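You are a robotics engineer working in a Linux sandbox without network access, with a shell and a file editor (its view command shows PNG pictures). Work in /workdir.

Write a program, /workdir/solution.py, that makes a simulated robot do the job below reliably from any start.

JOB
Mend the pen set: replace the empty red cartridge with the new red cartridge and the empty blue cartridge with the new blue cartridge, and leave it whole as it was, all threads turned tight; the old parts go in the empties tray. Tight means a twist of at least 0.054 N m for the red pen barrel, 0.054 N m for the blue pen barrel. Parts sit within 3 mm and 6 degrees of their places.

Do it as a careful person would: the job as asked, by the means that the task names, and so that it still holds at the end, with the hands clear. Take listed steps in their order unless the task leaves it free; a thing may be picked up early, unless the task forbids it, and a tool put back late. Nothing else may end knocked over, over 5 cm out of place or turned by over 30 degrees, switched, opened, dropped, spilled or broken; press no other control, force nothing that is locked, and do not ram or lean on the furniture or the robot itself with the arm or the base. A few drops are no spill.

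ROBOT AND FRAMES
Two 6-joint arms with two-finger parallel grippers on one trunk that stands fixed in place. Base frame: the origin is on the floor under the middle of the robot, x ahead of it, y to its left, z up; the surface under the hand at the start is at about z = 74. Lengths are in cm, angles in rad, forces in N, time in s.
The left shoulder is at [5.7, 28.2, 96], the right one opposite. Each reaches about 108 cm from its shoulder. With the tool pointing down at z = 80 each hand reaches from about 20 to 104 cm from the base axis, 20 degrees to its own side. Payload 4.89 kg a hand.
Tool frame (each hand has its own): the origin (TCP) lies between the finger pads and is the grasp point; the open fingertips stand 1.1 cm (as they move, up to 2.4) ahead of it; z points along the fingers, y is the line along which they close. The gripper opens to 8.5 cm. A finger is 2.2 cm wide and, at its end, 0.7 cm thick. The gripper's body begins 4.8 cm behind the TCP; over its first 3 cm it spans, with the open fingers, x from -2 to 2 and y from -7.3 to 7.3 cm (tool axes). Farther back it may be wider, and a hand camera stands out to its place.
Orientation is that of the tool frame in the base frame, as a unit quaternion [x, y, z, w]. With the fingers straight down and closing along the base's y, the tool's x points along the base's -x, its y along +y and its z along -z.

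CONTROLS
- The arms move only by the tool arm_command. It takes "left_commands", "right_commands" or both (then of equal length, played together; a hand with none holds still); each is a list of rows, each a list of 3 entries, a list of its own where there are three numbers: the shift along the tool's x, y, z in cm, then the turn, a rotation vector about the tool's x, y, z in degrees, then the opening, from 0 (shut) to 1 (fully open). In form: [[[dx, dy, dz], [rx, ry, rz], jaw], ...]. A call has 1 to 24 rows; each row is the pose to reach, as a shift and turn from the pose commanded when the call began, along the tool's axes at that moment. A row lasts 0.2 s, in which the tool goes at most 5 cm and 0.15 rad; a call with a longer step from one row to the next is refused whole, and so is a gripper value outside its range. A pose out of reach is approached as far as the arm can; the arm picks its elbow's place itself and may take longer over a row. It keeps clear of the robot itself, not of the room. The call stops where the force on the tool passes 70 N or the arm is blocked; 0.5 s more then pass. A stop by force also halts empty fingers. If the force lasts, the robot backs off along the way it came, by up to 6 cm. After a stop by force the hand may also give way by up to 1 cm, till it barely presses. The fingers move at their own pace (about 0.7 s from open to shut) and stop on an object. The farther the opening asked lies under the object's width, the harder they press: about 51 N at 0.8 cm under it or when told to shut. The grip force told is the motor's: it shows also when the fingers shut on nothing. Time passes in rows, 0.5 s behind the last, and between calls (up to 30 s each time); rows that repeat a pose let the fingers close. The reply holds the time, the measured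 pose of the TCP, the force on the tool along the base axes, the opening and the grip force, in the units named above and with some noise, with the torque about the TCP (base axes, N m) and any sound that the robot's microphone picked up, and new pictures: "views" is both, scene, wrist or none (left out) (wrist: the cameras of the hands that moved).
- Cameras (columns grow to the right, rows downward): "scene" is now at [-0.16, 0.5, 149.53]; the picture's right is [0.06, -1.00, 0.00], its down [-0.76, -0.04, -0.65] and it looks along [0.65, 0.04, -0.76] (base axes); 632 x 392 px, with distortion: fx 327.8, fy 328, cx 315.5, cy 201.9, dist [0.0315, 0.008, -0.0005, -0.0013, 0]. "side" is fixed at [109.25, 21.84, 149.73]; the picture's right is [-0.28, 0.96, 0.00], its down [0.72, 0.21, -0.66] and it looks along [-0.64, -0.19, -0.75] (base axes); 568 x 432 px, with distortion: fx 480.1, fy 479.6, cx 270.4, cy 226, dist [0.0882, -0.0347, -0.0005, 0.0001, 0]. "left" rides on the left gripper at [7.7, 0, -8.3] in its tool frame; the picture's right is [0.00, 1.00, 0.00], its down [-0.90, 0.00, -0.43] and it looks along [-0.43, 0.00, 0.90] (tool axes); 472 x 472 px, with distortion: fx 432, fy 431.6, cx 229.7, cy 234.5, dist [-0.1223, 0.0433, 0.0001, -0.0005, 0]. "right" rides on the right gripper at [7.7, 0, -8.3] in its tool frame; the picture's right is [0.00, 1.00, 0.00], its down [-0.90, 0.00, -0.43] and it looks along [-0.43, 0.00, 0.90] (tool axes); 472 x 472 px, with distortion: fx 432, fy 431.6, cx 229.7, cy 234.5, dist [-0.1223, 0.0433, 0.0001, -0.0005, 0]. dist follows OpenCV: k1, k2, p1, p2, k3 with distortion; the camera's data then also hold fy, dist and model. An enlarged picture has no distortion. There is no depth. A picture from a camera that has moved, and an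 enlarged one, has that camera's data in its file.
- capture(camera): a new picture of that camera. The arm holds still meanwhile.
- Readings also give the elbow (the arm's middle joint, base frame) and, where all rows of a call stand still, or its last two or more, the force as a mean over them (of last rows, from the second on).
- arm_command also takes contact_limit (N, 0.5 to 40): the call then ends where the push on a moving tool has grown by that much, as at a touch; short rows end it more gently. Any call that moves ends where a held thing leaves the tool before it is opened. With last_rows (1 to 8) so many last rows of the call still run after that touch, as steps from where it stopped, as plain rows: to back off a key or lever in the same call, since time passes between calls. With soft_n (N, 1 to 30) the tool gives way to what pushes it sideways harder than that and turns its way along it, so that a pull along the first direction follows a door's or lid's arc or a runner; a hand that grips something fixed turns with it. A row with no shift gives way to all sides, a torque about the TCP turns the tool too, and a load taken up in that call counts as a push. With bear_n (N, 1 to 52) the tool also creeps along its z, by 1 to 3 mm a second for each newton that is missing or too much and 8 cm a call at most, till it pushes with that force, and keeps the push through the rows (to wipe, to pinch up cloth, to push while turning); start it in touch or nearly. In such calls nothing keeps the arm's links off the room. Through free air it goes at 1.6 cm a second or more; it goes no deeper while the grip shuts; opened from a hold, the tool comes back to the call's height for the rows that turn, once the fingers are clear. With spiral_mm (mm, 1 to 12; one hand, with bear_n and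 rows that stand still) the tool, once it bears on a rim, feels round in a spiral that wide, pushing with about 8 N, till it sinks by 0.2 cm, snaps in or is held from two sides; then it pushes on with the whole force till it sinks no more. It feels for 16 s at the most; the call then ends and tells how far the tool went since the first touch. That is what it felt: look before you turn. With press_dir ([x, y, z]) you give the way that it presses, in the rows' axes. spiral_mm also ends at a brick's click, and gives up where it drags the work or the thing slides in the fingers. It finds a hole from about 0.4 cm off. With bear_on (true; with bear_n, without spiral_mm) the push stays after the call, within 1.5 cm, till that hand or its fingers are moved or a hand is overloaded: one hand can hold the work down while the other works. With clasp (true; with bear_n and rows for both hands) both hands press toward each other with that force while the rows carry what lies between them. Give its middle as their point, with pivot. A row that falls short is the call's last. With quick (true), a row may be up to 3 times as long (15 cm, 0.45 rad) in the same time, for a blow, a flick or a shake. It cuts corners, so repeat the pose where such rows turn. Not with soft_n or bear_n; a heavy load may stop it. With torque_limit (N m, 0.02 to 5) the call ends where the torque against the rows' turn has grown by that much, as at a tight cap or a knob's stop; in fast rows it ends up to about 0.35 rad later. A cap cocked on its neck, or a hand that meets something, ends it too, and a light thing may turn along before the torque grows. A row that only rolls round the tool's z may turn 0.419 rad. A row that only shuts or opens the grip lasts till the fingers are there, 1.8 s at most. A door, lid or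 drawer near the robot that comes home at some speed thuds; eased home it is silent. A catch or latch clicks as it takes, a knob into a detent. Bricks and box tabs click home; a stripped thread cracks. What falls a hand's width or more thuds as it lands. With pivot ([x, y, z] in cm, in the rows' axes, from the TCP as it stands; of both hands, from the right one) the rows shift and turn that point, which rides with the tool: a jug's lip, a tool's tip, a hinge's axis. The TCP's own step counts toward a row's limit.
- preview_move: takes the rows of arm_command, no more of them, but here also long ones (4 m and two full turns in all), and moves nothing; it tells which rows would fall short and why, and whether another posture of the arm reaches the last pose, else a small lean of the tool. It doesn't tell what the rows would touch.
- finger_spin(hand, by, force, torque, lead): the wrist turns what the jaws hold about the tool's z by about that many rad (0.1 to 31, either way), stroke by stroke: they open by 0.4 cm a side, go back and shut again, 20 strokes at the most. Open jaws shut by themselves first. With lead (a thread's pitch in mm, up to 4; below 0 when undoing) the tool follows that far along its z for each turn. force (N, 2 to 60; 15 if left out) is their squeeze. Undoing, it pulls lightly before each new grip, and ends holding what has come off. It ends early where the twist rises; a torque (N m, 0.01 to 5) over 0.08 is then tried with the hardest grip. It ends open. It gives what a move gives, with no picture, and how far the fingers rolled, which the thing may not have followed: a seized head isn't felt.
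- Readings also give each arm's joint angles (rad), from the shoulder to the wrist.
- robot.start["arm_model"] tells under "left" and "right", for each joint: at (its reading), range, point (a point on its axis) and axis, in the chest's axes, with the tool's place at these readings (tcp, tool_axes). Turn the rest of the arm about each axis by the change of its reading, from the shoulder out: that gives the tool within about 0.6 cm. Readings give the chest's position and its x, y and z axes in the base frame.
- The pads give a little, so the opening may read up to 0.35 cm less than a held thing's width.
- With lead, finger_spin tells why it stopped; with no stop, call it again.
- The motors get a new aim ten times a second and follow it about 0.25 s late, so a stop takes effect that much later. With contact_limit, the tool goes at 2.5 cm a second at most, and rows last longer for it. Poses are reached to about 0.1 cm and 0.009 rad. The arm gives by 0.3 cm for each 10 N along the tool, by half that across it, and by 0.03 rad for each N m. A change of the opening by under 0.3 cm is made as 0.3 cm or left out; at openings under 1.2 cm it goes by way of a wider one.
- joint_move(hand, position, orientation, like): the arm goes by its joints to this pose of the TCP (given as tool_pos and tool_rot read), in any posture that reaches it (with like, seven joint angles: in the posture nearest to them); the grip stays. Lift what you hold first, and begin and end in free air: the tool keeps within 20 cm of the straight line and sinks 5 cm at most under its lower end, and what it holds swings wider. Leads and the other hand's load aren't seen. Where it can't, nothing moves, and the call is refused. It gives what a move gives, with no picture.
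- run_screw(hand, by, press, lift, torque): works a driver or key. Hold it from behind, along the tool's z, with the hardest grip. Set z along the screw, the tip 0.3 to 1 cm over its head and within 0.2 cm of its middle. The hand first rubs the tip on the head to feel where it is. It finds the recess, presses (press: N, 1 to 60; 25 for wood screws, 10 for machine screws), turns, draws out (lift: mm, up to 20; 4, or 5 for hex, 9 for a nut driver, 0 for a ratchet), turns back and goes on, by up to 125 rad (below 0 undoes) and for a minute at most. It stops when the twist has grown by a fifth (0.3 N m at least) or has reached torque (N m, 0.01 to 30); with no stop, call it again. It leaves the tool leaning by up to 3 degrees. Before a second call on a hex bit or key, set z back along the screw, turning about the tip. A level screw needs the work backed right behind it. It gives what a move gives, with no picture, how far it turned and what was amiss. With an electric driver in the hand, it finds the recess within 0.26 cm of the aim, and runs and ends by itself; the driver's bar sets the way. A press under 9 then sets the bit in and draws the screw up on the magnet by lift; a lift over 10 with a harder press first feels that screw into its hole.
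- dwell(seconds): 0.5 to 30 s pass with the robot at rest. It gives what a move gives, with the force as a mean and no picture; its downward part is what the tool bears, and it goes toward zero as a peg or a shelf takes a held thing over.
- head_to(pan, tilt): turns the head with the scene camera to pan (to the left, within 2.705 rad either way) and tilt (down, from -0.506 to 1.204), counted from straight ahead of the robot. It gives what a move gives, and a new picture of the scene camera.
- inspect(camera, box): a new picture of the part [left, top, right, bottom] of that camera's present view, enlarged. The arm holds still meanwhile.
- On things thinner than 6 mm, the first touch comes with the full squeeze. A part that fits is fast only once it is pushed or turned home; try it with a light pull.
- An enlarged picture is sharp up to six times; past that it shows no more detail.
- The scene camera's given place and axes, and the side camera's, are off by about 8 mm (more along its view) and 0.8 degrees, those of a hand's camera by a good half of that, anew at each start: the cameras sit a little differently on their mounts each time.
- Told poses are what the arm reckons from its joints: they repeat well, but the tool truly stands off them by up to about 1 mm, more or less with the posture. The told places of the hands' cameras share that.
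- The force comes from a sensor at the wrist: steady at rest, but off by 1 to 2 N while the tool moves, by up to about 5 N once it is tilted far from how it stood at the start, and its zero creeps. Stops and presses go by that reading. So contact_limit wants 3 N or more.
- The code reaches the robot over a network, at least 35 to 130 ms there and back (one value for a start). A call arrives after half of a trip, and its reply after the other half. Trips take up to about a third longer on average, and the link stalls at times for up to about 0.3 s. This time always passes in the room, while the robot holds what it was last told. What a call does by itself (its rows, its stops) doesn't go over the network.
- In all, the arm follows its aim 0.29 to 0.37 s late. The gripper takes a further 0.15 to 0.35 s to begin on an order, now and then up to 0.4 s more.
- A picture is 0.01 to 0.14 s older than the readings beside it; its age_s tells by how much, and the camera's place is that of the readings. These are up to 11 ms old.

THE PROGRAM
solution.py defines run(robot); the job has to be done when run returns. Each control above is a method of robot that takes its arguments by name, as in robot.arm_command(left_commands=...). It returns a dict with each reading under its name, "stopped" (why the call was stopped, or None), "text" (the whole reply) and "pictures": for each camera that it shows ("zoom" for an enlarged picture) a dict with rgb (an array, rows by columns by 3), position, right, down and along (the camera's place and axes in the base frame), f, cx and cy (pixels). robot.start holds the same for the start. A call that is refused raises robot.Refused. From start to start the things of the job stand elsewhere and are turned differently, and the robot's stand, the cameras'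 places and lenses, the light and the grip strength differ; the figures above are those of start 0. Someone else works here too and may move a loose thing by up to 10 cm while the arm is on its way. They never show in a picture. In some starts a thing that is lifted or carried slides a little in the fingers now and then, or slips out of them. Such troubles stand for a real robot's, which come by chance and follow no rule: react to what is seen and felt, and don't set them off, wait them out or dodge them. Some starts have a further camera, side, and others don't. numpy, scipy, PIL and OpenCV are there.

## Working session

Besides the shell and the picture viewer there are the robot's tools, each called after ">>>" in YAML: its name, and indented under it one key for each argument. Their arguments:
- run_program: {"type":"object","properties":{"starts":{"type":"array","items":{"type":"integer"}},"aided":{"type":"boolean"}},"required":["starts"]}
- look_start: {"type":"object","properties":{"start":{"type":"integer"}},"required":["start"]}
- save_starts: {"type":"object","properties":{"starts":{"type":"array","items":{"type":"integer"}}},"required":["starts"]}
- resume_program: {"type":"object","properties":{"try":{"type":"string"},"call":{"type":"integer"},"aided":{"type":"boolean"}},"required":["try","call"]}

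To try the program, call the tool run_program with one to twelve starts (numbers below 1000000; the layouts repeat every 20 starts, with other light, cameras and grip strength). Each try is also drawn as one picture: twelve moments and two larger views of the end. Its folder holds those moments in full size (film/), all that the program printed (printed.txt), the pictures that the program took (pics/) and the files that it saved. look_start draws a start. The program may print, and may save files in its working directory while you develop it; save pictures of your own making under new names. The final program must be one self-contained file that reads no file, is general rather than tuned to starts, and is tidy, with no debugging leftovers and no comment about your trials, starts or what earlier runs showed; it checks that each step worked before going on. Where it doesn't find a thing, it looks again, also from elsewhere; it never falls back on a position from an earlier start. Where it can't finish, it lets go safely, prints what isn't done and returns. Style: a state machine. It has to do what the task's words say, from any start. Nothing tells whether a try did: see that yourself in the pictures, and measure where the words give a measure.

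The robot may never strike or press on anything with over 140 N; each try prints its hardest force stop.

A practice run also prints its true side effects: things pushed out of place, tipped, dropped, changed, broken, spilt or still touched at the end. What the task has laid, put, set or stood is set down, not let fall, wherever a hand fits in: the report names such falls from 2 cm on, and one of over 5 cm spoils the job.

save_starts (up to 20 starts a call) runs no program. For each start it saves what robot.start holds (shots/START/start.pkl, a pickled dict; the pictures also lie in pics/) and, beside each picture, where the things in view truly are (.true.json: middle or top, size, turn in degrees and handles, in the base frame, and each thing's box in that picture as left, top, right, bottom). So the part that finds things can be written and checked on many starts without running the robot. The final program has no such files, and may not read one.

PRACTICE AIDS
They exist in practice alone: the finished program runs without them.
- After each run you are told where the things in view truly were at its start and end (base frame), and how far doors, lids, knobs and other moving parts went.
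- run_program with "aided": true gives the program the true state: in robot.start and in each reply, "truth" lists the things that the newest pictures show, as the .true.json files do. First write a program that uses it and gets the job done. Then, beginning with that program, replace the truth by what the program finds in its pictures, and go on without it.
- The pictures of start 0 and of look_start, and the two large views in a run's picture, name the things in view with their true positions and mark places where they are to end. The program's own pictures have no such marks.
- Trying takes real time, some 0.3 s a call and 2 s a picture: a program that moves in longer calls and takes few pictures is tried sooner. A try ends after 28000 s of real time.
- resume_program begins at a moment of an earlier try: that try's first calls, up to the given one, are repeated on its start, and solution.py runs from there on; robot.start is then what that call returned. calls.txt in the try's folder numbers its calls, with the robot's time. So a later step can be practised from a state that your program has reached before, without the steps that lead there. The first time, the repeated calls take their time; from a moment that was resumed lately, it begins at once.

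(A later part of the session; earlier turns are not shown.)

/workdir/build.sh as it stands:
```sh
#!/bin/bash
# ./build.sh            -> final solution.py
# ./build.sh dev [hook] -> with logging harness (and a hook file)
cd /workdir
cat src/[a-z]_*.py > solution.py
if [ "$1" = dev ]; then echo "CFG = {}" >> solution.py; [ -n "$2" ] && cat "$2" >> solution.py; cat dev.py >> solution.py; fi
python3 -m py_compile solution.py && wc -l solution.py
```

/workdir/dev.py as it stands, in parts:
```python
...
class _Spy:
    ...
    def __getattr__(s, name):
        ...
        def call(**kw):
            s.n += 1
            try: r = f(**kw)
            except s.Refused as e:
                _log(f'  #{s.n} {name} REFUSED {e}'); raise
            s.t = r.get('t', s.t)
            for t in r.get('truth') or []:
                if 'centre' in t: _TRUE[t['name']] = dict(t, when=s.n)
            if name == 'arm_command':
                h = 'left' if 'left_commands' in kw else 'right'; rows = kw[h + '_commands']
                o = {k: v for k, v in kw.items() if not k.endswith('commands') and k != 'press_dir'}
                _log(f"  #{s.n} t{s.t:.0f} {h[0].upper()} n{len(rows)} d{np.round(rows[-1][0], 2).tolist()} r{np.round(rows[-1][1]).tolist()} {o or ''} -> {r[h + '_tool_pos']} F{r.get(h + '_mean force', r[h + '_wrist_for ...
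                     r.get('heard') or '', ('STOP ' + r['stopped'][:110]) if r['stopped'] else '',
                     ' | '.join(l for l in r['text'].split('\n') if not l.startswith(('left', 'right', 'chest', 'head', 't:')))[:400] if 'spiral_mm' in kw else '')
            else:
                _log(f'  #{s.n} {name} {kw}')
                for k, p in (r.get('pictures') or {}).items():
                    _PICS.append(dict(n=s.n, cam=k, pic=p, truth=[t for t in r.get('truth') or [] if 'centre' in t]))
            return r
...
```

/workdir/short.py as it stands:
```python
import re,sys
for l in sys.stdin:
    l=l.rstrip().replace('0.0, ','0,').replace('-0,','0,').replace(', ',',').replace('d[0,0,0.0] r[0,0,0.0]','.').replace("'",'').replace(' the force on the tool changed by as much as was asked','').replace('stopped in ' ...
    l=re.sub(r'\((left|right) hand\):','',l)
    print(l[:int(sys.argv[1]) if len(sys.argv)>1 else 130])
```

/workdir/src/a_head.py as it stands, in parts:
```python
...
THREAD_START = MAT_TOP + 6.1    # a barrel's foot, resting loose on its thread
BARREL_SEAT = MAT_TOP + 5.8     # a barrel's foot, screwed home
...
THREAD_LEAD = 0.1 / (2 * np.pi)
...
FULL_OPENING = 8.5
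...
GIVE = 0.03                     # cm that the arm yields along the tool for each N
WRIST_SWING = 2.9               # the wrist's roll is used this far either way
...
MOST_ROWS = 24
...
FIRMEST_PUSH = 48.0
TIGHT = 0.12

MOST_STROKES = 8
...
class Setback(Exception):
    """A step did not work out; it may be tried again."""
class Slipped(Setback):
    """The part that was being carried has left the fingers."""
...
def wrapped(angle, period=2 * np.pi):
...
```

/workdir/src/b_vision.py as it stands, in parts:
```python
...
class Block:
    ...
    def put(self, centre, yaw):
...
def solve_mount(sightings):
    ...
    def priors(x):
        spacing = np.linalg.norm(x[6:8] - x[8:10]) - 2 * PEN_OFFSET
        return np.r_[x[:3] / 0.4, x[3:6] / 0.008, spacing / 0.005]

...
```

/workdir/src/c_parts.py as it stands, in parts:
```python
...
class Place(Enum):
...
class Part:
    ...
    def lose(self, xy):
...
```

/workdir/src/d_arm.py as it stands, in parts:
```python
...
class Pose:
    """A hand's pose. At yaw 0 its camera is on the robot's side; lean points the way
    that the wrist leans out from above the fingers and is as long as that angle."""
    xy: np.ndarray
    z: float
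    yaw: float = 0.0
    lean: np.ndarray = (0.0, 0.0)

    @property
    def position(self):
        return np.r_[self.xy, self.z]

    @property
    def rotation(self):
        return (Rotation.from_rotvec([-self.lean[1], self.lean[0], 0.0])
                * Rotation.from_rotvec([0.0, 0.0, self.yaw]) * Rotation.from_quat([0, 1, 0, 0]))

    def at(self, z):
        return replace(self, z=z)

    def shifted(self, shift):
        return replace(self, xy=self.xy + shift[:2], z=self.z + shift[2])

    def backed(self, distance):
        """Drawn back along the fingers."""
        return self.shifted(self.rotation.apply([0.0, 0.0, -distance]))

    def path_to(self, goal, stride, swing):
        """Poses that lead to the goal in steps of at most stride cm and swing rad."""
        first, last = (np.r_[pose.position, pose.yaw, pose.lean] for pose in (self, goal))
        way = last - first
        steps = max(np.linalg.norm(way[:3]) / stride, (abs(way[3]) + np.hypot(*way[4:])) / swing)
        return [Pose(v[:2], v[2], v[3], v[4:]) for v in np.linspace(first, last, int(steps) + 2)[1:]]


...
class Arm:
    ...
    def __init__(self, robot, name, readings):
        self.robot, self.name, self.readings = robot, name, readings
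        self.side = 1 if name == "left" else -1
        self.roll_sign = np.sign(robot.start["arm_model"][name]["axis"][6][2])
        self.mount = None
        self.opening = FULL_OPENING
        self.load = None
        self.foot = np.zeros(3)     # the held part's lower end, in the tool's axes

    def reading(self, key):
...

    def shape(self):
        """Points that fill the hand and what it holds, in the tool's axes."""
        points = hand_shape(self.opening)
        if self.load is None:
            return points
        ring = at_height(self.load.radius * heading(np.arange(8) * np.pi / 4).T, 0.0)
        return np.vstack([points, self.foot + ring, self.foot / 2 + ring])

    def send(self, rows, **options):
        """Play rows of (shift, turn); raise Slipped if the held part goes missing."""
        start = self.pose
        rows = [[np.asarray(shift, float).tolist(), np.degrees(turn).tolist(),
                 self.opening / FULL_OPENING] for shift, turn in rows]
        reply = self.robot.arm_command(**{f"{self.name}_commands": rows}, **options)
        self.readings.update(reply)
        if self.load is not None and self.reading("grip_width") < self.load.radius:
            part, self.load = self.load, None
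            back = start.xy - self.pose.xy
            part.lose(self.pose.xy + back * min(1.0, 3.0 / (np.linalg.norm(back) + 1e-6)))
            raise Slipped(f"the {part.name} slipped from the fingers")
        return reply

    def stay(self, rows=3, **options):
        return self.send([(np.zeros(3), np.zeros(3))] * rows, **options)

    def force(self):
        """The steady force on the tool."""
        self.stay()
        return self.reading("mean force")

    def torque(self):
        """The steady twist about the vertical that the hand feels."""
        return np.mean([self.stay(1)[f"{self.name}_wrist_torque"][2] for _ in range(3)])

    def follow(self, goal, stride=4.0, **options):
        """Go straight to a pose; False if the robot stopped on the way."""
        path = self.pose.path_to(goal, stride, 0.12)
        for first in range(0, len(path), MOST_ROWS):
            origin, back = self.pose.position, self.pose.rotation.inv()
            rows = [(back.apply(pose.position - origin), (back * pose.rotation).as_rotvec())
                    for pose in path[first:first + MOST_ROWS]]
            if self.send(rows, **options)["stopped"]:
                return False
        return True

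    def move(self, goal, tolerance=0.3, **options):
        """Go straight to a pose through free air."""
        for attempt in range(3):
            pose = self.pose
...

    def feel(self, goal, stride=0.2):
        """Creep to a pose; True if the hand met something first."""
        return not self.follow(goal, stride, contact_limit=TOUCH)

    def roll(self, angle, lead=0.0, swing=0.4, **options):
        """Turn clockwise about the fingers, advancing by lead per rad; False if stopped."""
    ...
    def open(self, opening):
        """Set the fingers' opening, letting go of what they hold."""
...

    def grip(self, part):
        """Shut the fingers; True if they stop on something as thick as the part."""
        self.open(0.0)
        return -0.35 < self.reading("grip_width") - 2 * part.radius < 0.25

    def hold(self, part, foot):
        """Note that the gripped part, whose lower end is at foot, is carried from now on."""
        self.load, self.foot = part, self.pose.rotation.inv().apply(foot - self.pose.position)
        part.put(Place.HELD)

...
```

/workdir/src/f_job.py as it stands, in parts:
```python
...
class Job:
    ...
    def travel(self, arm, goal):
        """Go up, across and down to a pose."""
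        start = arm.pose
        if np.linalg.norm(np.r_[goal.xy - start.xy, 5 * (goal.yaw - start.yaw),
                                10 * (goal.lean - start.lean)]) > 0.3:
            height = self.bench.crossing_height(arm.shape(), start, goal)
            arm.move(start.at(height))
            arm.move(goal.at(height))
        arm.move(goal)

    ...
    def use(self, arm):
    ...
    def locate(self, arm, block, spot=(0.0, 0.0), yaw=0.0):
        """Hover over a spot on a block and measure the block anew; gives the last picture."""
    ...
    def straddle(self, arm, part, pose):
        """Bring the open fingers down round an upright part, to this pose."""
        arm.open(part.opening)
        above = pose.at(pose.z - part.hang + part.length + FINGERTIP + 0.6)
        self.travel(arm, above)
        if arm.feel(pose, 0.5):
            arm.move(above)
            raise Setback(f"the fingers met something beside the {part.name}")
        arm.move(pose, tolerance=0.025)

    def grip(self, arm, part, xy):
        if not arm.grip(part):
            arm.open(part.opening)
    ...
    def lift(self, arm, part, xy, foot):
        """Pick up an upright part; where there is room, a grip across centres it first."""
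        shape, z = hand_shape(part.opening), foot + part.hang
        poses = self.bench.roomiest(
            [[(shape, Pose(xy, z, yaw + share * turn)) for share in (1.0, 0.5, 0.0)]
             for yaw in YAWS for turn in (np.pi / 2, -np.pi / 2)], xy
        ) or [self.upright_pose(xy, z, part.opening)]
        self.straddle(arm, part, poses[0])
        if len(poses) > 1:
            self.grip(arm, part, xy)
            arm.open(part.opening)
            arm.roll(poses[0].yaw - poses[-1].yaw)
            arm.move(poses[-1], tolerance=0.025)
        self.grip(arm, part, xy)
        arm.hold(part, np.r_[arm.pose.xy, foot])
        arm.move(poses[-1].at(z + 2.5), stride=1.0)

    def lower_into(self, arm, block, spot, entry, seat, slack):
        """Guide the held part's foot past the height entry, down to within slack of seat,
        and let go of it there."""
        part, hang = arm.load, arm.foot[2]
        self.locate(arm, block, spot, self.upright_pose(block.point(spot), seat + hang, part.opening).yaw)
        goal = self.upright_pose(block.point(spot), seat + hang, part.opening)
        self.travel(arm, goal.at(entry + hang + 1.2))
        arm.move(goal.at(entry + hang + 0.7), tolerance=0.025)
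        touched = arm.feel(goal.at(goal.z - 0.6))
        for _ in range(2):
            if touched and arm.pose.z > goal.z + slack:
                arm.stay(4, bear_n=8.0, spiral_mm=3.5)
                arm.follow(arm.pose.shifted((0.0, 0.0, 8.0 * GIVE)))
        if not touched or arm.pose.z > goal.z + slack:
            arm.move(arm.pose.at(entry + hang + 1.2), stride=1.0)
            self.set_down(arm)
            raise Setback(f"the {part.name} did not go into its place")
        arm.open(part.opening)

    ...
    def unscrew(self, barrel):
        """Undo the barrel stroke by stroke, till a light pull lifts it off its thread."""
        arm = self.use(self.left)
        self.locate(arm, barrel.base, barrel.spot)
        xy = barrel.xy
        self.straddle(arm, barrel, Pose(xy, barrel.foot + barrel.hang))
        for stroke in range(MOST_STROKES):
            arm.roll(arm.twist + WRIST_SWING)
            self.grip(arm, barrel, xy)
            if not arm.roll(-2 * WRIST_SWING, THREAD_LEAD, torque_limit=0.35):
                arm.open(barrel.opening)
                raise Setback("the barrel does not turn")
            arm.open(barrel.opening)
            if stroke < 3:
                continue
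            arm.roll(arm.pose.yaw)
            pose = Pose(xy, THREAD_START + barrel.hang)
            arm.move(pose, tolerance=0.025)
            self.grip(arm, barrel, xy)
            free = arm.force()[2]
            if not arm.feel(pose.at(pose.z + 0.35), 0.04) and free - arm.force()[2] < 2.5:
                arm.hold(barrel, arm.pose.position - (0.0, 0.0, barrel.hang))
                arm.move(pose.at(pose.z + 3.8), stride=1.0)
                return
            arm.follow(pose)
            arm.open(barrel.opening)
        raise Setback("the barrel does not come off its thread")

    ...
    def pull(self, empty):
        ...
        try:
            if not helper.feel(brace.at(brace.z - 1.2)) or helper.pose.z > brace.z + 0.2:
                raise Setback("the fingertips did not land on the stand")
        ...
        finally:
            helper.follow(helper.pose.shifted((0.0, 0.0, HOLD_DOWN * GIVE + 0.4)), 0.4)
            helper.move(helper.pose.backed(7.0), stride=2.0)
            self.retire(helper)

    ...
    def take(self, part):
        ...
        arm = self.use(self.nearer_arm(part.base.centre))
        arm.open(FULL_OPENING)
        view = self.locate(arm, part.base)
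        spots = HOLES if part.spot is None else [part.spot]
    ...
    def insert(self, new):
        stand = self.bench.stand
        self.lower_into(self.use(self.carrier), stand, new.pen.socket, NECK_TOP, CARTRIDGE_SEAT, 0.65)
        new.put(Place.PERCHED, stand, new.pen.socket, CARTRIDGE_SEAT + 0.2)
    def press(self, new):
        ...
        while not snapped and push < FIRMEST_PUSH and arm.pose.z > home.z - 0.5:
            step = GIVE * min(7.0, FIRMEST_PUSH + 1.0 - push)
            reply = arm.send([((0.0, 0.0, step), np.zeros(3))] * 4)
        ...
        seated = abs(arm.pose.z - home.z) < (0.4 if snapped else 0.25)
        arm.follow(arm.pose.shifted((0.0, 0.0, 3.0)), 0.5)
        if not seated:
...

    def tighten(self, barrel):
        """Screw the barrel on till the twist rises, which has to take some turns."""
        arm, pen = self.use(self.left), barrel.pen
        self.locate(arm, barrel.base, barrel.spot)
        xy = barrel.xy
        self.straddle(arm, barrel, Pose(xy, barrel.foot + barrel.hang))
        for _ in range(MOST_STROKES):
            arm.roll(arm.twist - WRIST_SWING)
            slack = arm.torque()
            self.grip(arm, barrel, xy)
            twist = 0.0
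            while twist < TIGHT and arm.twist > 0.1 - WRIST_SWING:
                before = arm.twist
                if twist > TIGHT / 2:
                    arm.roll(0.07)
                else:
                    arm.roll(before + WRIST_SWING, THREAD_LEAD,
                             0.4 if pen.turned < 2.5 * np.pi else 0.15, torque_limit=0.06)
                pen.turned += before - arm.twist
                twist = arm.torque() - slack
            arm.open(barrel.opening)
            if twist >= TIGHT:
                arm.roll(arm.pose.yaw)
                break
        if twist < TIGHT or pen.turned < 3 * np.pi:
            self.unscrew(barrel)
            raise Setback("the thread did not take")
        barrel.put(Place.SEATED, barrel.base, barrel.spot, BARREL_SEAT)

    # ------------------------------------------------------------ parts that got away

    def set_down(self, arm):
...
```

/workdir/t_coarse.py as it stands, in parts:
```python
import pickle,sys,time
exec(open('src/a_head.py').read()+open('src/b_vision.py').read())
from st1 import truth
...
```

```bash
cd /workdir
awk '/== PULL empty red/,/== TAKE red barrel/' runs/018_start0/log.txt | grep -v INK | python3 short.py 135; awk '/== UNSCREW blue/,/== PARK blue/' runs/018_start0/log.txt | tail -22 | python3 short.py 135
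```

```text
== PULL empty red cartridge (call 68,t 133,real 148)
  #69 t134 L n4 d[-0.05,-0.03,-12.83] r[0,0,0.0]  -> [69.67,30.5,92.8] F[-0.1,0.1,-1.1] Tz0.01 w2.81
  #70 t136 L n6 d[8.56,-21.33,0.04] r[0,0,-0.0]  -> [61.1,9.2,92.81] F[-0.2,-0.4,-0.1] Tz0.01 w2.81
  #71 capture {camera: left}
   LOC pen stand err [0.05 0.03] yaw -0.2
  #72 t138 L n2 .  -> [61.09,9.2,92.79] F[0.09,-0.18,-0.16] Tz0.02 w0.0
  #73 t140 L n7 d[-0.3,4.35,-0.01] r[40,2.0,5.0]  -> [61.43,13.54,92.86] F[0.6,-1.4,-0.3] Tz-0.06 w0.0
  #74 t142 L n4 d[0.11,8.01,9.56] r[0,0,-0.0]  -> [61.33,13.53,80.39] F[0.5,0,-0.2] Tz-0.01 w0.0
  #75 t144 L n10 d[-0.04,1.25,1.44] r[0,0,0.0] {contact_limit: 4.0} -> [61.34,13.52,79.12] F[0.8,-0.8,0.8] Tz-0.02 w0.0  STOP row 9 ; t
  #76 t146 L n6 . {bear_n: 35.0,bear_on: True} -> [61.35,13.56,79.03] F[-6.18,-0.25,27.56] Tz-0.03 w0.0
  #77 t151 R n13 d[-9.99,37.79,-0.09] r[0,0,-85.0]  -> [61.14,9.21,105.82] F[-0.4,-0.2,0.1] Tz0.01 w8.53
  #78 t152 R n4 d[0.02,0.17,13.02] r[0,0,-0.0]  -> [60.94,9.22,92.8] F[0.4,0.4,0.5] Tz0.01 w8.53
  #79 capture {camera: right}
   LOC pen stand err [-0.16  0.02] yaw 0.2
  #80 t154 R n2 .  -> [60.9,9.2,92.79] F[0.4,0.11,0.31] Tz-0.01 w2.05
  #81 t156 R n2 d[-0.01,0.06,5.89] r[0,0,-0.0]  -> [60.9,9.2,86.9] F[-0.1,-0.3,0.3] Tz0.0 w2.05
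  #82 t158 R n6 d[-0.02,0.06,2.8] r[0,0,-0.0] {contact_limit: 4.0} -> [60.79,9.22,84.04] F[-0.1,0,0.1] Tz0.0 w2.05
  #83 t160 R n1 d[0,-0.06,-0.06] r[0,0,0.0]  -> [60.84,9.22,84.08] F[-0.2,-0.1,0.2] Tz-0.01 w2.05
  #84 t160 R n1 d[0,-0.01,-0.02] r[0,0,-0.0]  -> [60.87,9.21,84.12] F[-0.2,0.1,0.3] Tz-0.01 w2.05
  #85 t162 R n2 .  -> [60.93,9.19,84.1] F[1.53,-1.28,0.13] Tz-0.01 w0.73
  #86 t164 R n3 .  -> [60.94,9.19,84.1] F[2.41,-1.98,0.02] Tz0.0 w0.73
  #87 t168 R n18 d[-0.02,0.08,-1.7] r[0,0,-0.0]  -> [60.83,9.25,85.8] F[-0.1,-0.2,-0.4] Tz-0.01 w0.73 pop
  #88 t169 R n3 .  -> [60.82,9.25,85.79] F[-0.05,-0.19,-0.16] Tz-0.02 w0.73
  #89 t171 L n4 d[0,-0.95,-1.09] r[0,0,0.0]  -> [61.28,13.48,79.2] F[0.4,-1.2,0.2] Tz-0.02 w0.0
  #90 t172 L n4 d[0,0,-7.0] r[0,0,0.0]  -> [61.69,18.0,84.56] F[0.5,-0.7,-0.3] Tz-0.04 w0.0
  #91 t174 L n6 d[0.04,-13.7,-16.23] r[0,0,0.0]  -> [61.69,18.06,105.76] F[0.8,-1.0,-0.4] Tz-0.08 w0.0
  #92 t177 L n9 d[13.26,23.12,-19.54] r[-40,-2.0,-5.0]  -> [51.21,49.32,105.86] F[-0.1,-0.5,-0.4] Tz0.01 w0.0
== DISCARD empty red cartridge (call 92,t 177,real 217)
  #93 t178 R n2 d[-0.02,0.02,-7.05] r[0,0,0.0]  -> [60.83,9.28,92.81] F[0.3,-0.3,-0.2] Tz-0.02 w0.73
  #94 t182 R n13 d[-18.53,1.68,0.07] r[0,0,85.0]  -> [60.75,27.83,92.89] F[-0.3,-0.5,0.0] Tz-0.02 w0.73
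  #95 capture {camera: right}
   LOC empties tray err [-0.08  0.09] yaw 0.7
  #96 t186 R n16 d[2.01,0.37,0.0] r[-14.0,13.0,90.0]  -> [58.72,28.25,92.84] F[-0.1,0.4,-0.6] Tz-0.02 w0.73
  #97 t188 R n3 d[-3.3,-0.03,10.57] r[0,0,-0.0]  -> [58.68,28.22,81.78] F[0,0.2,-0.3] Tz-0.01 w0.73
  #98 t192 R n19 d[-1.13,0.06,3.54] r[0,0,-0.0] {contact_limit: 4.0} -> [58.68,28.22,79.23] F[-0.3,0.4,0.5] Tz-0.03 w0.73  STOP row 16 
  #99 t193 R n2 .  -> [58.68,28.22,79.23] F[-0.59,0.23,0.22] Tz-0.04 w1.59
  #100 t195 R n5 d[1.2,-0.01,-3.82] r[0,0,0.0]  -> [58.7,28.22,83.24] F[-0.6,0.4,-0.6] Tz-0.06 w1.59
== TAKE new red cartridge (call 100,t 195,real 239)
  #101 t197 R n2 .  -> [58.7,28.22,83.25] F[-0.61,0.19,-0.74] Tz-0.05 w8.53
  #102 t198 R n3 d[2.86,-0.01,-9.11] r[0,0,0.0]  -> [58.68,28.19,92.78] F[-0.5,0.5,-0.7] Tz-0.05 w8.53
  #103 t202 R n16 d[-39.36,5.81,-12.37] r[14.0,-14.0,-90.0]  -> [64.3,-13.05,92.95] F[-0.1,0.3,0.2] Tz-0.01 w8.53
  #104 capture {camera: right}
   LOC cartridge holder err [-0.06  0.02] yaw 0.7
  #105 t204 R n2 .  -> [64.31,-13.05,92.97] F[-0.25,0.34,0.21] Tz-0.01 w2.05
  #106 t208 R n14 d[3.01,-3.91,0.02] r[0,0,-90.0]  -> [61.3,-16.93,92.96] F[-0.3,0.1,-0.2] Tz-0.01 w2.05
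  #107 t209 R n3 d[0.09,-0.03,10.96] r[0,0,-0.0]  -> [61.3,-17.06,82.02] F[0,-0.1,0.1] Tz0.02 w2.05
  #108 t211 R n6 d[-0.11,-0.02,2.82] r[0,0,0.0] {contact_limit: 4.0} -> [61.31,-16.95,79.23] F[-0.7,0,0.3] Tz0.0 w2.05
  #109 t212 R n1 d[0.02,-0.01,0.03] r[0,0,-0.0]  -> [61.32,-16.96,79.13] F[-0.3,-0.3,0.4] Tz0.0 w2.05
  #110 t213 R n1 d[0.01,0,-0.07] r[0,0,-0.0]  -> [61.3,-16.98,79.23] F[0.1,0,0.1] Tz0.01 w2.05
  #111 t215 R n2 .  -> [61.3,-16.99,79.22] F[0.17,-0.06,0.2] Tz0.01 w0.73
  #112 t216 R n2 .  -> [61.3,-16.99,79.22] F[0.19,-0.06,0.18] Tz0.0 w2.0
  #113 t218 R n4 d[0,0,0.0] r[0,0,90.0]  -> [61.3,-16.99,79.23] F[-0.3,-0.3,0.1] Tz0.0 w2.0
  #114 t219 R n1 d[-0.02,0.02,0.03] r[0,0,0.0]  -> [61.44,-16.95,79.23] F[-0.3,0,0.1] Tz-0.01 w2.0
  #115 t220 R n1 d[0.12,-0.02,0.03] r[0,0,0.0]  -> [61.24,-16.98,79.2] F[-0.3,0.1,0.2] Tz0.01 w2.0
  #116 t222 R n2 .  -> [61.24,-16.98,79.2] F[-0.28,-0.15,0.11] Tz0.01 w0.73
  #117 t223 R n3 d[-0.07,0,-2.5] r[0,0,0.0]  -> [61.37,-16.98,81.71] F[-0.1,-0.2,-0.4] Tz-0.01 w0.73
== INSERT new red cartridge (call 117,t 223,real 268)
  #118 t224 R n3 d[-0.07,0,-11.09] r[0,0,0.0]  -> [61.33,-16.97,92.71] F[-0.2,-0.2,0.0] Tz-0.02 w0.73
  #119 t226 R n7 d[0.59,26.18,-0.09] r[0,0,-0.0]  -> [60.84,9.17,92.89] F[-0.1,-0.2,0.2] Tz-0.01 w0.73
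  #120 capture {camera: right}
   LOC pen stand err [-0.1   0.03] yaw 0.0
  #121 t228 R n2 d[-0.06,0.07,6.39] r[0,0,-0.0]  -> [60.97,9.26,86.49] F[0,-0.1,0.8] Tz0.01 w0.73
  #122 t229 R n1 d[0.06,-0.03,0.49] r[0,0,0.0]  -> [60.89,9.25,85.96] F[-0.2,0,0.3] Tz0.0 w0.73
  #123 t230 R n1 d[-0.02,-0.02,-0.04] r[0,0,-0.0]  -> [60.91,9.26,85.99] F[-0.3,0.1,0.2] Tz0.0 w0.73
  #124 t232 R n13 d[0,-0.03,2.49] r[0,0,0.0] {contact_limit: 4.0} -> [60.9,9.2,84.99] F[0.2,-0.9,0.3] Tz0.01 w0.73  STOP row 8 ; the co
  #125 t239 R n4 . {bear_n: 8.0,spiral_mm: 3.5} -> [60.83,9.09,84.61] F[-0.55,-1.04,7.56] Tz0.01 w0.73  STOP row 4  it sank and bears a
  #126 t240 R n1 d[0,0.01,-0.24] r[0,0,0.0]  -> [60.83,9.11,84.61] F[0.1,0.4,-5.0] Tz0.01 w0.73
  #127 t242 R n2 .  -> [60.84,9.11,84.62] F[-0.44,-0.16,0.03] Tz0.01 w2.0
== PRESS new red cartridge (call 127,t 242,real 303)
  #128 t244 R n3 d[-0.17,0.28,-8.17] r[1.0,1.0,-0.0]  -> [60.94,9.24,93.06] F[-0.5,-0.1,0.1] Tz-0.01 w2.0
  #129 capture {camera: right}
   LOC pen stand err [-0.1   0.07] yaw 0.1
  #130 t245 R n2 .  -> [60.94,9.24,93.06] F[-0.38,-0.19,-0.01] Tz-0.02 w0.0
  #131 t246 R n2 d[0.04,0.07,5.26] r[0,0,-0.0]  -> [60.9,9.33,87.74] F[-0.4,-0.1,0.3] Tz0.01 w0.0
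  #132 t248 R n3 .  -> [60.89,9.34,87.73] F[-0.43,0.21,0.41] Tz0.0 w0.0
  #133 t250 R n11 d[-0.02,-0.08,2.13] r[0,0,-0.0] {contact_limit: 4.0} -> [60.89,9.25,86.79] F[0.1,0.5,1.3] Tz0.01 w0.0  STOP row 8 ; t
  #134 t251 R n4 d[0,0,0.21] r[0,0,0.0]  -> [60.89,9.25,86.77] F[-0.6,-0.31,4.32] Tz0.01 w0.0
  #135 t253 R n4 d[0,0,0.21] r[0,0,0.0]  -> [60.93,9.28,86.76] F[-0.74,-0.36,8.05] Tz0.01 w0.0
  #136 t254 R n4 d[0,0,0.21] r[0,0,0.0]  -> [60.92,9.33,86.72] F[-0.21,-0.29,11.41] Tz-0.01 w0.0
  #137 t256 R n4 d[0,0,0.21] r[0,0,0.0]  -> [61.0,9.3,86.71] F[-0.4,-0.34,14.64] Tz0.01 w0.0
  #138 t258 R n4 d[0,0,0.21] r[0,0,0.0]  -> [61.04,9.41,86.65] F[-0.41,-0.5,17.63] Tz0.01 w0.0
  #139 t259 R n4 d[0,0,0.21] r[0,0,0.0]  -> [60.98,9.42,86.6] F[-0.26,-0.49,19.6] Tz0.01 w0.0
  #140 t261 R n4 d[0,0,0.21] r[0,0,0.0]  -> [61.0,9.4,86.22] F[-0.9,-0.46,19.75] Tz0.0 w0.0 snap
  #141 t263 R n7 d[-0.01,0.02,-3.0] r[0,0,0.0]  -> [60.92,9.28,88.31] F[0,0,0.0] Tz-0.02 w0.0
== TAKE red barrel (call 141,t 263,real 337)
  #777 t960 L n2 .  -> [60.72,0.8,85.32] F[0.6,0.14,-0.35] Tz0.03 w2.83
  #778 t962 L n7 d[0,0,0.0] r[0,0,140.0]  -> [60.72,0.79,85.33] F[0.2,-0.1,-0.8] Tz0.03 w2.83
  #779 t963 L n1 d[0.02,0.02,0.03] r[0,0,0.0]  -> [60.72,0.88,85.3] F[0.6,-0.6,-0.7] Tz0.04 w2.83
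  #780 t964 L n1 d[0.02,-0.07,-0.0] r[0,0,0.0]  -> [60.75,0.79,85.3] F[0.4,-0.2,-0.8] Tz0.04 w2.83
  #781 t966 L n2 .  -> [60.74,0.79,85.31] F[0.4,0.08,-0.59] Tz0.04 w1.57
  #782 t967 L n3 .  -> [60.74,0.79,85.31] F[0.45,0.22,-0.48] Tz0.04 w1.57
  #783 t970 L n9 d[0.04,0.01,-0.34] r[0,0,-0.0] {contact_limit: 4.0} -> [60.68,0.82,85.55] F[1.6,-0.1,-1.4] Tz0.02 w1.57  STOP row 9 ; 
  #784 t971 L n1 d[-0.02,-0.01,0.25] r[0,0,0.0]  -> [60.68,0.81,85.34] F[0.6,0.8,-0.2] Tz0.04 w1.57
  #785 t972 L n2 .  -> [60.67,0.81,85.34] F[0.69,0.42,-0.56] Tz0.03 w2.81
  #786 t975 L n9 d[0,0,0.0] r[0,0,192.0]  -> [60.67,0.81,85.34] F[0.7,0.5,-0.8] Tz0.02 w2.81
  #787 t977 L n2 .  -> [60.68,0.81,85.34] F[0.33,-0.07,-0.26] Tz0.02 w1.57
  #788 t980 L n15 d[0,0,-0.09] r[0,0,-332.0] {torque_limit: 0.35} -> [60.68,0.8,85.41] F[0,0.2,-0.7] Tz0.04 w1.57
  #789 t982 L n2 .  -> [60.68,0.8,85.41] F[0.18,0.36,-0.81] Tz0.04 w2.83
  #790 t984 L n7 d[0,0,0.0] r[0,0,140.0]  -> [60.67,0.8,85.4] F[0.7,0.5,-0.7] Tz0.04 w2.83
  #791 t985 L n1 d[-0.03,0.01,0.1] r[0,0,-0.0]  -> [60.65,0.81,85.32] F[-0.4,0,-1.2] Tz0.04 w2.83
  #792 t986 L n1 d[-0.05,0,0.02] r[0,0,0.0]  -> [60.76,0.82,85.32] F[0.2,0.3,-1.2] Tz0.03 w2.83
  #793 t988 L n2 .  -> [60.76,0.82,85.32] F[0.47,0.32,-0.96] Tz0.03 w1.57
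  #794 t989 L n3 .  -> [60.76,0.82,85.31] F[0.44,0.3,-0.93] Tz0.02 w1.57
  #795 t992 L n9 d[0.06,-0.01,-0.34] r[0,0,-0.0] {contact_limit: 4.0} -> [60.68,0.82,85.59] F[1.6,1.2,-1.3] Tz0.02 w1.57
  #796 t993 L n3 .  -> [60.68,0.82,85.6] F[1.68,1.33,-1.27] Tz0.02 w1.57
  #797 t995 L n4 d[-0.04,-0.03,-3.5] r[0,0,0.0]  -> [60.72,0.8,89.12] F[-0.3,0,-1.2] Tz0.01 w1.57
== PARK blue barrel (call 797,t 995,real 1831)
```

```bash
cd /workdir; python3 - <<'E'
s=open('src/d_arm.py').read()
a=s.index("    @property\n    def pose(self):"); b=s.index("    def shape(self):")
s=s[:a]+'''    @property
    def pose(self):
        return self.as_pose(self.reading("tool_pos"), Rotation.from_quat(self.reading("tool_rot")))

    def as_pose(self, position, rotation):
        up = rotation.apply([0.0, 0.0, -1.0])
        lean = up[:2] / np.sinc(np.arccos(min(up[2], 1.0)) / np.pi)
        yaw = -(Pose(position[:2], position[2], 0.0, lean).rotation.inv() * rotation).as_rotvec()[2]
        return Pose(position[:2], position[2], self.twist + wrapped(yaw - self.twist), lean)

'''+s[b:]
s=s.replace('''        self.mount = None
''','''        self.aim = self.pose        # the pose last commanded
        self.mount = None
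''')
a=s.index("    def send(self"); b=s.index("    def feel(self")
s=s[:a]+'''    def send(self, rows, **options):
        """Play rows of (shift, turn); raise Slipped if the held part goes missing."""
        start, (shift, turn) = self.aim, rows[-1]
        commands = [[np.asarray(row[0], float).tolist(), np.degrees(row[1]).tolist(),
                     self.opening / FULL_OPENING] for row in rows]
        reply = self.robot.arm_command(**{f"{self.name}_commands": commands}, **options)
        self.readings.update(reply)
        if reply["stopped"] or "bear_n" in options:
            self.aim = self.pose
        else:
            self.aim = self.as_pose(start.position + start.rotation.apply(shift),
                                    start.rotation * Rotation.from_rotvec(turn))
        if self.load is not None and self.reading("grip_width") < self.load.radius:
            part, self.load = self.load, None
            back = start.xy - self.pose.xy
            part.lose(self.pose.xy + back * min(1.0, 3.0 / (np.linalg.norm(back) + 1e-6)))
            raise Slipped(f"the {part.name} slipped from the fingers")
        return reply

    def stay(self, rows=3, **options):
        return self.send([(np.zeros(3), np.zeros(3))] * rows, **options)

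    def force(self):
        """The steady upward force on the tool."""
        self.stay()
        return self.reading("mean force")[2]

    def follow(self, goal, stride=4.0, **options):
        """Go straight to a pose; False if the robot stopped on the way."""
        path = self.aim.path_to(goal, stride, 0.12)
        for first in range(0, len(path), MOST_ROWS):
            origin, back = self.aim.position, self.aim.rotation.inv()
            rows = [(back.apply(pose.position - origin), (back * pose.rotation).as_rotvec())
                    for pose in path[first:first + MOST_ROWS]]
            if self.send(rows, **options)["stopped"]:
                return False
        return True

    def move(self, goal, stride=4.0):
        """Go straight to a pose through free air."""
        for attempt in range(3):
            if self.aim.gap(self.pose) > 0.25:
                self.aim = self.pose
            if self.aim.gap(goal) < 0.01:
                return
            if attempt == 2 or not self.follow(goal, stride):
                raise Setback(f"the {self.name} hand did not get where it should")

'''+s[b:]
s=s.replace('''    def path_to(self''','''    def gap(self, other):
        """How far another pose is off, a turn counted at 10 cm from the TCP."""
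        return np.linalg.norm(np.r_[other.position - self.position, 10 * (other.yaw - self.yaw),
                                    10 * np.subtract(other.lean, self.lean)])

    def path_to(self''')
a=s.index("    def grip(self"); b=s.index("    def hold(self")
s=s[:a]+'''    def grip(self, part, gently=False):
        """Shut the fingers; True if they stop on something as thick as the part."""
        self.open(2 * part.radius - 0.35 if gently else 0.0)
        return (self.reading("finger_force") > 8.0
                and abs(self.reading("grip_width") - 2 * part.radius) < 0.3)

'''+s[b:]
open('src/d_arm.py','w').write(s)

s=open('src/f_job.py').read()
s=s.replace('''        start = arm.pose
        if np.linalg.norm(np.r_[goal.xy - start.xy, 5 * (goal.yaw - start.yaw),
                                10 * (goal.lean - start.lean)]) > 0.3:
''','''        start = arm.aim
        if start.gap(goal.at(start.z)) > 0.4:
''')
s=s.replace('''        arm.move(pose, tolerance=0.025)

    def grip(self, arm, part, xy):
        if not arm.grip(part):''','''
    def grip(self, arm, part, xy, gently=False):
        if not arm.grip(part, gently):''')
s=s.replace("            arm.move(poses[-1], tolerance=0.025)\n","")
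s=s.replace('''        self.travel(arm, goal.at(entry + hang + 1.2))
        arm.move(goal.at(entry + hang + 0.7), tolerance=0.025)
''','''        self.travel(arm, goal.at(entry + hang + 0.9))
''')
s=s.replace("                arm.follow(arm.pose.shifted((0.0, 0.0, 8.0 * GIVE)))\n","")
a=s.index("            arm.roll(arm.pose.yaw)\n            pose = Pose(xy, THREAD_START"); b=s.index("                arm.hold(barrel, arm.pose.position")
s=s[:a]+'''            arm.roll(arm.aim.yaw)
            pose = Pose(xy, THREAD_START + barrel.hang)
            arm.move(pose)
            self.grip(arm, barrel, xy)
            free = arm.force()
            arm.follow(pose.at(pose.z + 0.3), 0.1)
            if free - arm.force() < 3.0:
'''+s[b:]
s=s.replace("arm.force()[2]","arm.force()")
s=s.replace("HOLD_DOWN * GIVE + 0.4","HOLD_DOWN * GIVE + 0.8").replace("helper.follow(helper.pose.shifted","helper.follow(helper.aim.shifted")
s=s.replace("        arm.open(FULL_OPENING)\n        view = self.locate","        view = self.locate")
s=s.replace("CARTRIDGE_SEAT, 0.65)","CARTRIDGE_SEAT, 0.75)")
s=s.replace("min(7.0, FIRMEST_PUSH + 1.0 - push)","min(10.0, FIRMEST_PUSH + 3.0 - push)")
s=s.replace("arm.follow(arm.pose.shifted((0.0, 0.0, 3.0)), 0.5)","arm.follow(home.at(home.z + 2.0), 0.5)")
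a=s.index("    def tighten(self"); b=s.index("    # ------------------------------------------------------------ parts that got away")
s=s[:a]+'''    def tighten(self, barrel):
        """Screw the barrel on till it is tight, which has to take some turns."""
        arm, pen = self.use(self.left), barrel.pen
        self.locate(arm, barrel.base, barrel.spot)
        self.straddle(arm, barrel, Pose(barrel.xy, barrel.foot + barrel.hang))
        tight = any(self.screw_stroke(arm, barrel) for _ in range(MOST_STROKES))
        arm.roll(arm.aim.yaw)
        if not tight or pen.turned < 3 * np.pi:
            self.unscrew(barrel)
            raise Setback("the thread did not take")
        barrel.put(Place.SEATED, barrel.base, barrel.spot, BARREL_SEAT)

    def screw_stroke(self, arm, barrel):
        """One turn of the wrist; True if the barrel ends tight. Where the twist rises, small
        steps follow, in a grip so gentle that the fingers slide before the thread strips."""
        arm.roll(arm.twist - WRIST_SWING)
        slack, start, twist = arm.reading("wrist_torque")[2], arm.twist, 0.0
        self.grip(arm, barrel, barrel.xy, gently=True)
        while twist < TIGHT and arm.twist > 0.9 - WRIST_SWING:
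            if arm.roll(arm.twist + WRIST_SWING - 0.7, THREAD_LEAD, torque_limit=0.06):
                break
            for _ in range(8):
                arm.roll(0.08)
                twist = max(twist, arm.reading("wrist_torque")[2] - slack)
                if twist > 1.5 * TIGHT:
                    break
        barrel.pen.turned += start - arm.twist
        arm.open(barrel.opening)
        return twist >= TIGHT

'''+s[b:]
open('src/f_job.py','w').write(s)
s=open('src/a_head.py').read()
s=s.replace("TIGHT = 0.12","TIGHT = 0.1")
open('src/a_head.py','w').write(s)
s=open('src/b_vision.py').read()
s=s.replace("x[:3] / 0.4,","x[:3] / (0.4, 0.4, 0.8),")
open('src/b_vision.py','w').write(s)
s=open('dev.py').read()
s=s.replace("w{r[h + '_grip_width']}\"","w{r[h + '_grip_width']}/{r[h + '_finger_force']:.0f}\"")
open('dev.py','w').write(s)
E
./build.sh dev
```

```text
1230 solution.py
```

>>> run_program:
  starts: [8,9,18]
  aided: true

```text
start 8: the program ran to its end; ended at 617 s after 323 calls; force stops 0; side effects: none; picture: runs/020_start8/film.png
truly, at the start (base frame, cm): pen stand middle [68.8, 11.1, 77.3], turned -90.0 degrees; red nib section middle [68.8, 15.3, 79.3], turned -90.0 degrees; red cartridge middle [62.7, -16.6, 77.1], turned -89.0 degrees; red pen barrel middle [68.8, 15.3, 84.2], turned -90.0 degrees; blue nib section middle [68.8, 6.9, 79.3], turned -90.0 degrees; blue cartridge middle [67.0, -8.5, 77.1], turned -89.0 degrees; blue pen barrel middle [68.8, 6.9, 84.2], turned -90.0 degrees; empties tray top [56.7, 6.7, 75.2], turned -166.0 degrees; black cartridge middle [62.6, -12.6, 77.1], turned -89.0 degrees; barrel rest middle [69.8, 28.0, 76.2], turned -89.0 degrees; green cartridge middle [62.6, -8.6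, 77.1], turned -89.0 degrees; cartridge holder middle [64.8, -12.5, 75.6], turned -89.0 degrees; mounting board middle [65.0, -58.0, 90.1], turned -90.0 degrees; tester pen leaflet middle [90.3, 12.9, 87.3], turned -89.0 degrees; teal work mat middle [63.6, 8.0, 74.4], turned -89.0 degrees; empties tray middle [56.7, 6.7, 76.0], turned -166.0 degrees
truly, at the end (base frame, cm): pen stand middle [68.9, 11.2, 77.3], turned -91.0 degrees; red nib section middle [68.9, 15.4, 79.3], turned -91.0 degrees; red cartridge middle [68.9, 15.4, 82.0], turned -90.0 degrees; red pen barrel middle [68.9, 15.4, 84.2], turned 156.0 degrees; blue nib section middle [68.8, 7.0, 79.3], turned -91.0 degrees; blue cartridge middle [68.8, 7.0, 81.9], turned -88.0 degrees; blue pen barrel middle [68.8, 7.0, 84.2], turned 157.0 degrees; empty red cartridge middle [56.0, 7.5, 75.6], turned 106.0 degrees; empty blue cartridge middle [57.2, 6.0, 75.6], turned 105.0 degrees; empties tray top [56.7, 6.7, 75.2], turned -166.0 degrees; black cartridge middle [62.7, -12.4, 77.1], turned -89.0 degrees; mounting board middle [65.0, -58.0, 90.1], turned -90.0 degrees; green cartridge middle [62.6, -8.4, 77.1], turned -89.0 degrees; cartridge holder middle [64.9, -12.4, 75.6], turned -89.0 degrees; barrel rest middle [69.9, 28.1, 76.2], turned -89.0 degrees
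Both pens are mended.

start 9: the program ran to its end; ended at 202 s after 103 calls; force stops 0; side effects: none; picture: runs/020_start9/film.png
truly, at the start (base frame, cm): pen stand middle [70.4, -3.1, 77.3], turned -144.0 degrees; red nib section middle [73.8, -0.6, 79.3], turned -144.0 degrees; red cartridge middle [70.5, -24.5, 77.1], turned -92.0 degrees; red pen barrel middle [73.8, -0.6, 84.2], turned -144.0 degrees; blue nib section middle [67.0, -5.6, 79.3], turned -144.0 degrees; blue cartridge middle [75.2, -16.6, 77.1], turned -92.0 degrees; blue pen barrel middle [67.0, -5.6, 84.2], turned -144.0 degrees; empties tray top [69.4, 20.1, 75.2], turned -92.0 degrees; empties tray middle [69.4, 20.1, 76.0], turned -92.0 degrees; black cartridge middle [70.7, -20.5, 77.1], turned -92.0 degrees; green cartridge middle [70.8, -16.5, 77.1], turned -92.0 degrees; barrel rest middle [79.4, 19.8, 76.2], turned -92.0 degrees; teal work mat middle [72.4, 0.0, 74.4], turned -92.0 degrees; cartridge holder middle [72.9, -20.5, 75.6], turned -92.0 degrees
truly, at the end (base frame, cm): pen stand middle [70.5, -3.1, 77.3], turned -144.0 degrees; red nib section middle [73.9, -0.6, 79.3], turned -144.0 degrees; red cartridge middle [70.6, -24.5, 77.1], turned -92.0 degrees; red pen barrel middle [79.5, 22.8, 79.2], turned 105.0 degrees; blue nib section middle [67.1, -5.5, 79.3], turned -144.0 degrees; blue cartridge middle [75.2, -16.6, 77.1], turned -92.0 degrees; blue pen barrel middle [67.1, -5.5, 84.2], turned -144.0 degrees; empty red cartridge middle [64.4, 8.1, 76.7], turned 172.0 degrees; empties tray top [69.5, 20.1, 75.2], turned -92.0 degrees; black cartridge middle [70.7, -20.5, 77.1], turned -92.0 degrees; cartridge holder middle [72.9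, -20.5, 75.6], turned -92.0 degrees; green cartridge middle [70.8, -16.5, 77.1], turned -92.0 degrees; empties tray middle [69.5, 20.1, 76.0], turned -92.0 degrees; mounting board middle [75.0, -68.0, 90.1], turned -90.0 degrees; barrel rest middle [79.5, 19.8, 76.2], turned -92.0 degrees
PULL (empty red cartridge): the left hand did not get where it should
DISCARD (empty red cartridge): the left hand did not get where it should
DISCARD (empty red cartridge): the left hand did not get where it should
DISCARD (empty red cartridge): the left hand did not get where it should
DISCARD (empty red cartridge): the left hand did not get where it should
DISCARD (empty red cartridge): the left hand did not get where it should
Not done: the empty red cartridge is not in the tray; the new red cartridge is not fitted; the red barrel is not screwed on; the empty blue cartridge is not in the tray; the new blue cartridge is not fitted

start 18: the program ran to its end; ended at 694 s after 349 calls; force stops 0; side effects: none; picture: runs/020_start18/film.png
truly, at the start (base frame, cm): pen stand middle [64.3, -4.8, 77.3], turned -64.0 degrees; red nib section middle [62.4, -1.1, 79.3], turned -64.0 degrees; red cartridge middle [62.3, -32.3, 77.1], turned -91.0 degrees; red pen barrel middle [62.4, -1.1, 84.2], turned -64.0 degrees; blue nib section middle [66.2, -8.6, 79.3], turned -64.0 degrees; blue cartridge middle [66.8, -24.3, 77.1], turned -91.0 degrees; blue pen barrel middle [66.2, -8.6, 84.2], turned -64.0 degrees; empties tray top [60.5, 12.2, 75.2], turned -91.0 degrees; black cartridge middle [62.4, -28.3, 77.1], turned -91.0 degrees; empties tray middle [60.5, 12.2, 76.0], turned -91.0 degrees; green cartridge middle [62.4, -24.3, 77.1], turned -91.0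 degrees; cartridge holder middle [64.6, -28.3, 75.6], turned -91.0 degrees; barrel rest middle [70.5, 12.1, 76.2], turned -91.0 degrees; teal work mat middle [63.8, -7.8, 74.4], turned -91.0 degrees; tester pen leaflet middle [90.1, -7.6, 87.3], turned -90.0 degrees
truly, at the end (base frame, cm): pen stand middle [64.5, -5.0, 77.3], turned -64.0 degrees; red nib section middle [62.7, -1.3, 79.3], turned -64.0 degrees; red cartridge middle [62.7, -1.3, 81.9], turned -112.0 degrees; red pen barrel middle [62.7, -1.3, 84.2], turned 179.0 degrees; blue nib section middle [66.4, -8.8, 79.3], turned -64.0 degrees; blue cartridge middle [66.4, -8.8, 81.9], turned -89.0 degrees; blue pen barrel middle [66.4, -8.8, 84.2], turned 180.0 degrees; empty red cartridge middle [59.7, 11.7, 75.6], turned 179.0 degrees; empty blue cartridge middle [61.4, 12.2, 75.6], turned 179.0 degrees; empties tray top [60.6, 12.2, 75.2], turned -91.0 degrees; black cartridge middle [62.2, -28.4, 77.1], turned -91.0 degrees; green cartridge middle [62.2, -24.4, 77.1], turned -91.0 degrees; cartridge holder middle [64.4, -28.4, 75.6], turned -91.0 degrees; empties tray middle [60.6, 12.2, 76.0], turned -91.0 degrees; mounting board middle [65.0, -78.0, 90.1], turned -90.0 degrees; barrel rest middle [70.6, 12.1, 76.2], turned -91.0 degrees
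CALIBRATE (right): the pens' flanges were not seen from enough sides
Both pens are mended.
```

```bash
cd /workdir; for d in runs/020_*; do echo $d; grep -E '^(== END|!!|   MOUNT)' $d/log.txt; grep LOC $d/log.txt | sed 's/   LOC //; s/pen stand/S/; s/barrel rest/R/; s/empties tray/T/; s/cartridge holder/H/; s/ err//' | tr '\n' ';'; echo; done
```

```text
runs/020_start18
   MOUNT 8 [ 0.2238  0.5463 -0.4427 -0.0031  0.003   0.0073] err 0.011
!! Setback the pens' flanges were not seen from enough sides
   MOUNT 7 [ 0.3315  0.2803 -0.3855 -0.0005 -0.0013 -0.0025] err 0.009
== END call 349 t 694 real 969
S [ 0.01 -0.11] yaw 0.1;R [ 0.04 -0.01] yaw 0.1;S [-0.02 -0.14] yaw 0.1;S [-0.1  -0.13] yaw 0.1;T [-0.13 -0.04] yaw 0.0;H [-0.12 -0.07] yaw 0.1;S [-0.11 -0.04] yaw -0.0;S [-0.1  -0.01] yaw -0.1;R [ 0.03 -0.06] yaw 0.1;S [ 0.04 -0.16] yaw -0.2;S [-0.08 -0.05] yaw -0.2;S [ 0.07 -0.08] yaw 0.0;R [-0.02 -0.03] yaw 0.1;S [-0.05 -0.07] yaw -0.1;S [-0.   -0.06] yaw -0.1;T [ 0.02 -0.05] yaw -0.1;H [-0.08 -0.02] yaw -0.6;S [-0.04 -0.09] yaw 0.2;S [-0.09 -0.11] yaw 0.1;R [ 0.01 -0.09] yaw -0.0;S [ 0.04 -0.13] yaw 0.1;S [ 0.02 -0.08] yaw 0.0;
runs/020_start8
   MOUNT 8 [ 0.0323 -0.1135  0.5953 -0.0019  0.0019  0.0058] err 0.008
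   MOUNT 8 [ 0.1087  0.1903  0.3266  0.0028 -0.0015  0.001 ] err 0.008
== END call 323 t 617 real 845
S [-0.02 -0.01] yaw -0.4;R [0.03 0.06] yaw -0.2;S [-0.03 -0.01] yaw -0.4;S [-0.04  0.16] yaw 1.0;T [-0.06  0.09] yaw 0.9;H [-0.03  0.07] yaw 0.3;S [-0.07  0.1 ] yaw 0.9;S [-0.09  0.11] yaw 0.8;R [-0.01 -0.04] yaw -0.2;S [-0.04 -0.11] yaw 0.4;S [ 0.01 -0.06] yaw 0.5;S [-0.01 -0.08] yaw 0.7;R [-0.03  0.02] yaw -0.2;S [-0.09  0.08] yaw 1.1;S [-0.06 -0.06] yaw -0.3;T [ 0.06 -0.04] yaw 0.3;H [-0.12  0.16] yaw 0.2;S [-0.11  0.16] yaw 0.3;S [-0.12  0.11] yaw 0.4;R [-0.01 -0.03] yaw -0.2;S [-0.02 -0.04] yaw -0.1;S [-0.07 -0.07] yaw 0.7;
runs/020_start9
   MOUNT 8 [-0.1037  0.1205 -0.039  -0.0032  0.0025 -0.0008] err 0.008
   MOUNT 8 [-1.575e-01  7.990e-02  4.736e-01  1.090e-02  1.600e-03  4.000e-04] err 0.008
!! Setback the left hand did not get where it should
!! Setback the left hand did not get where it should
!! Setback the left hand did not get where it should
!! Setback the left hand did not get where it should
!! Setback the left hand did not get where it should
!! Setback the left hand did not get where it should
== END call 103 t 202 real 211
S [-0.04  0.04] yaw -0.1;R [-0.06  0.02] yaw 0.6;S [-0.07  0.07] yaw 0.0;S [0.04 0.19] yaw -0.4;
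```

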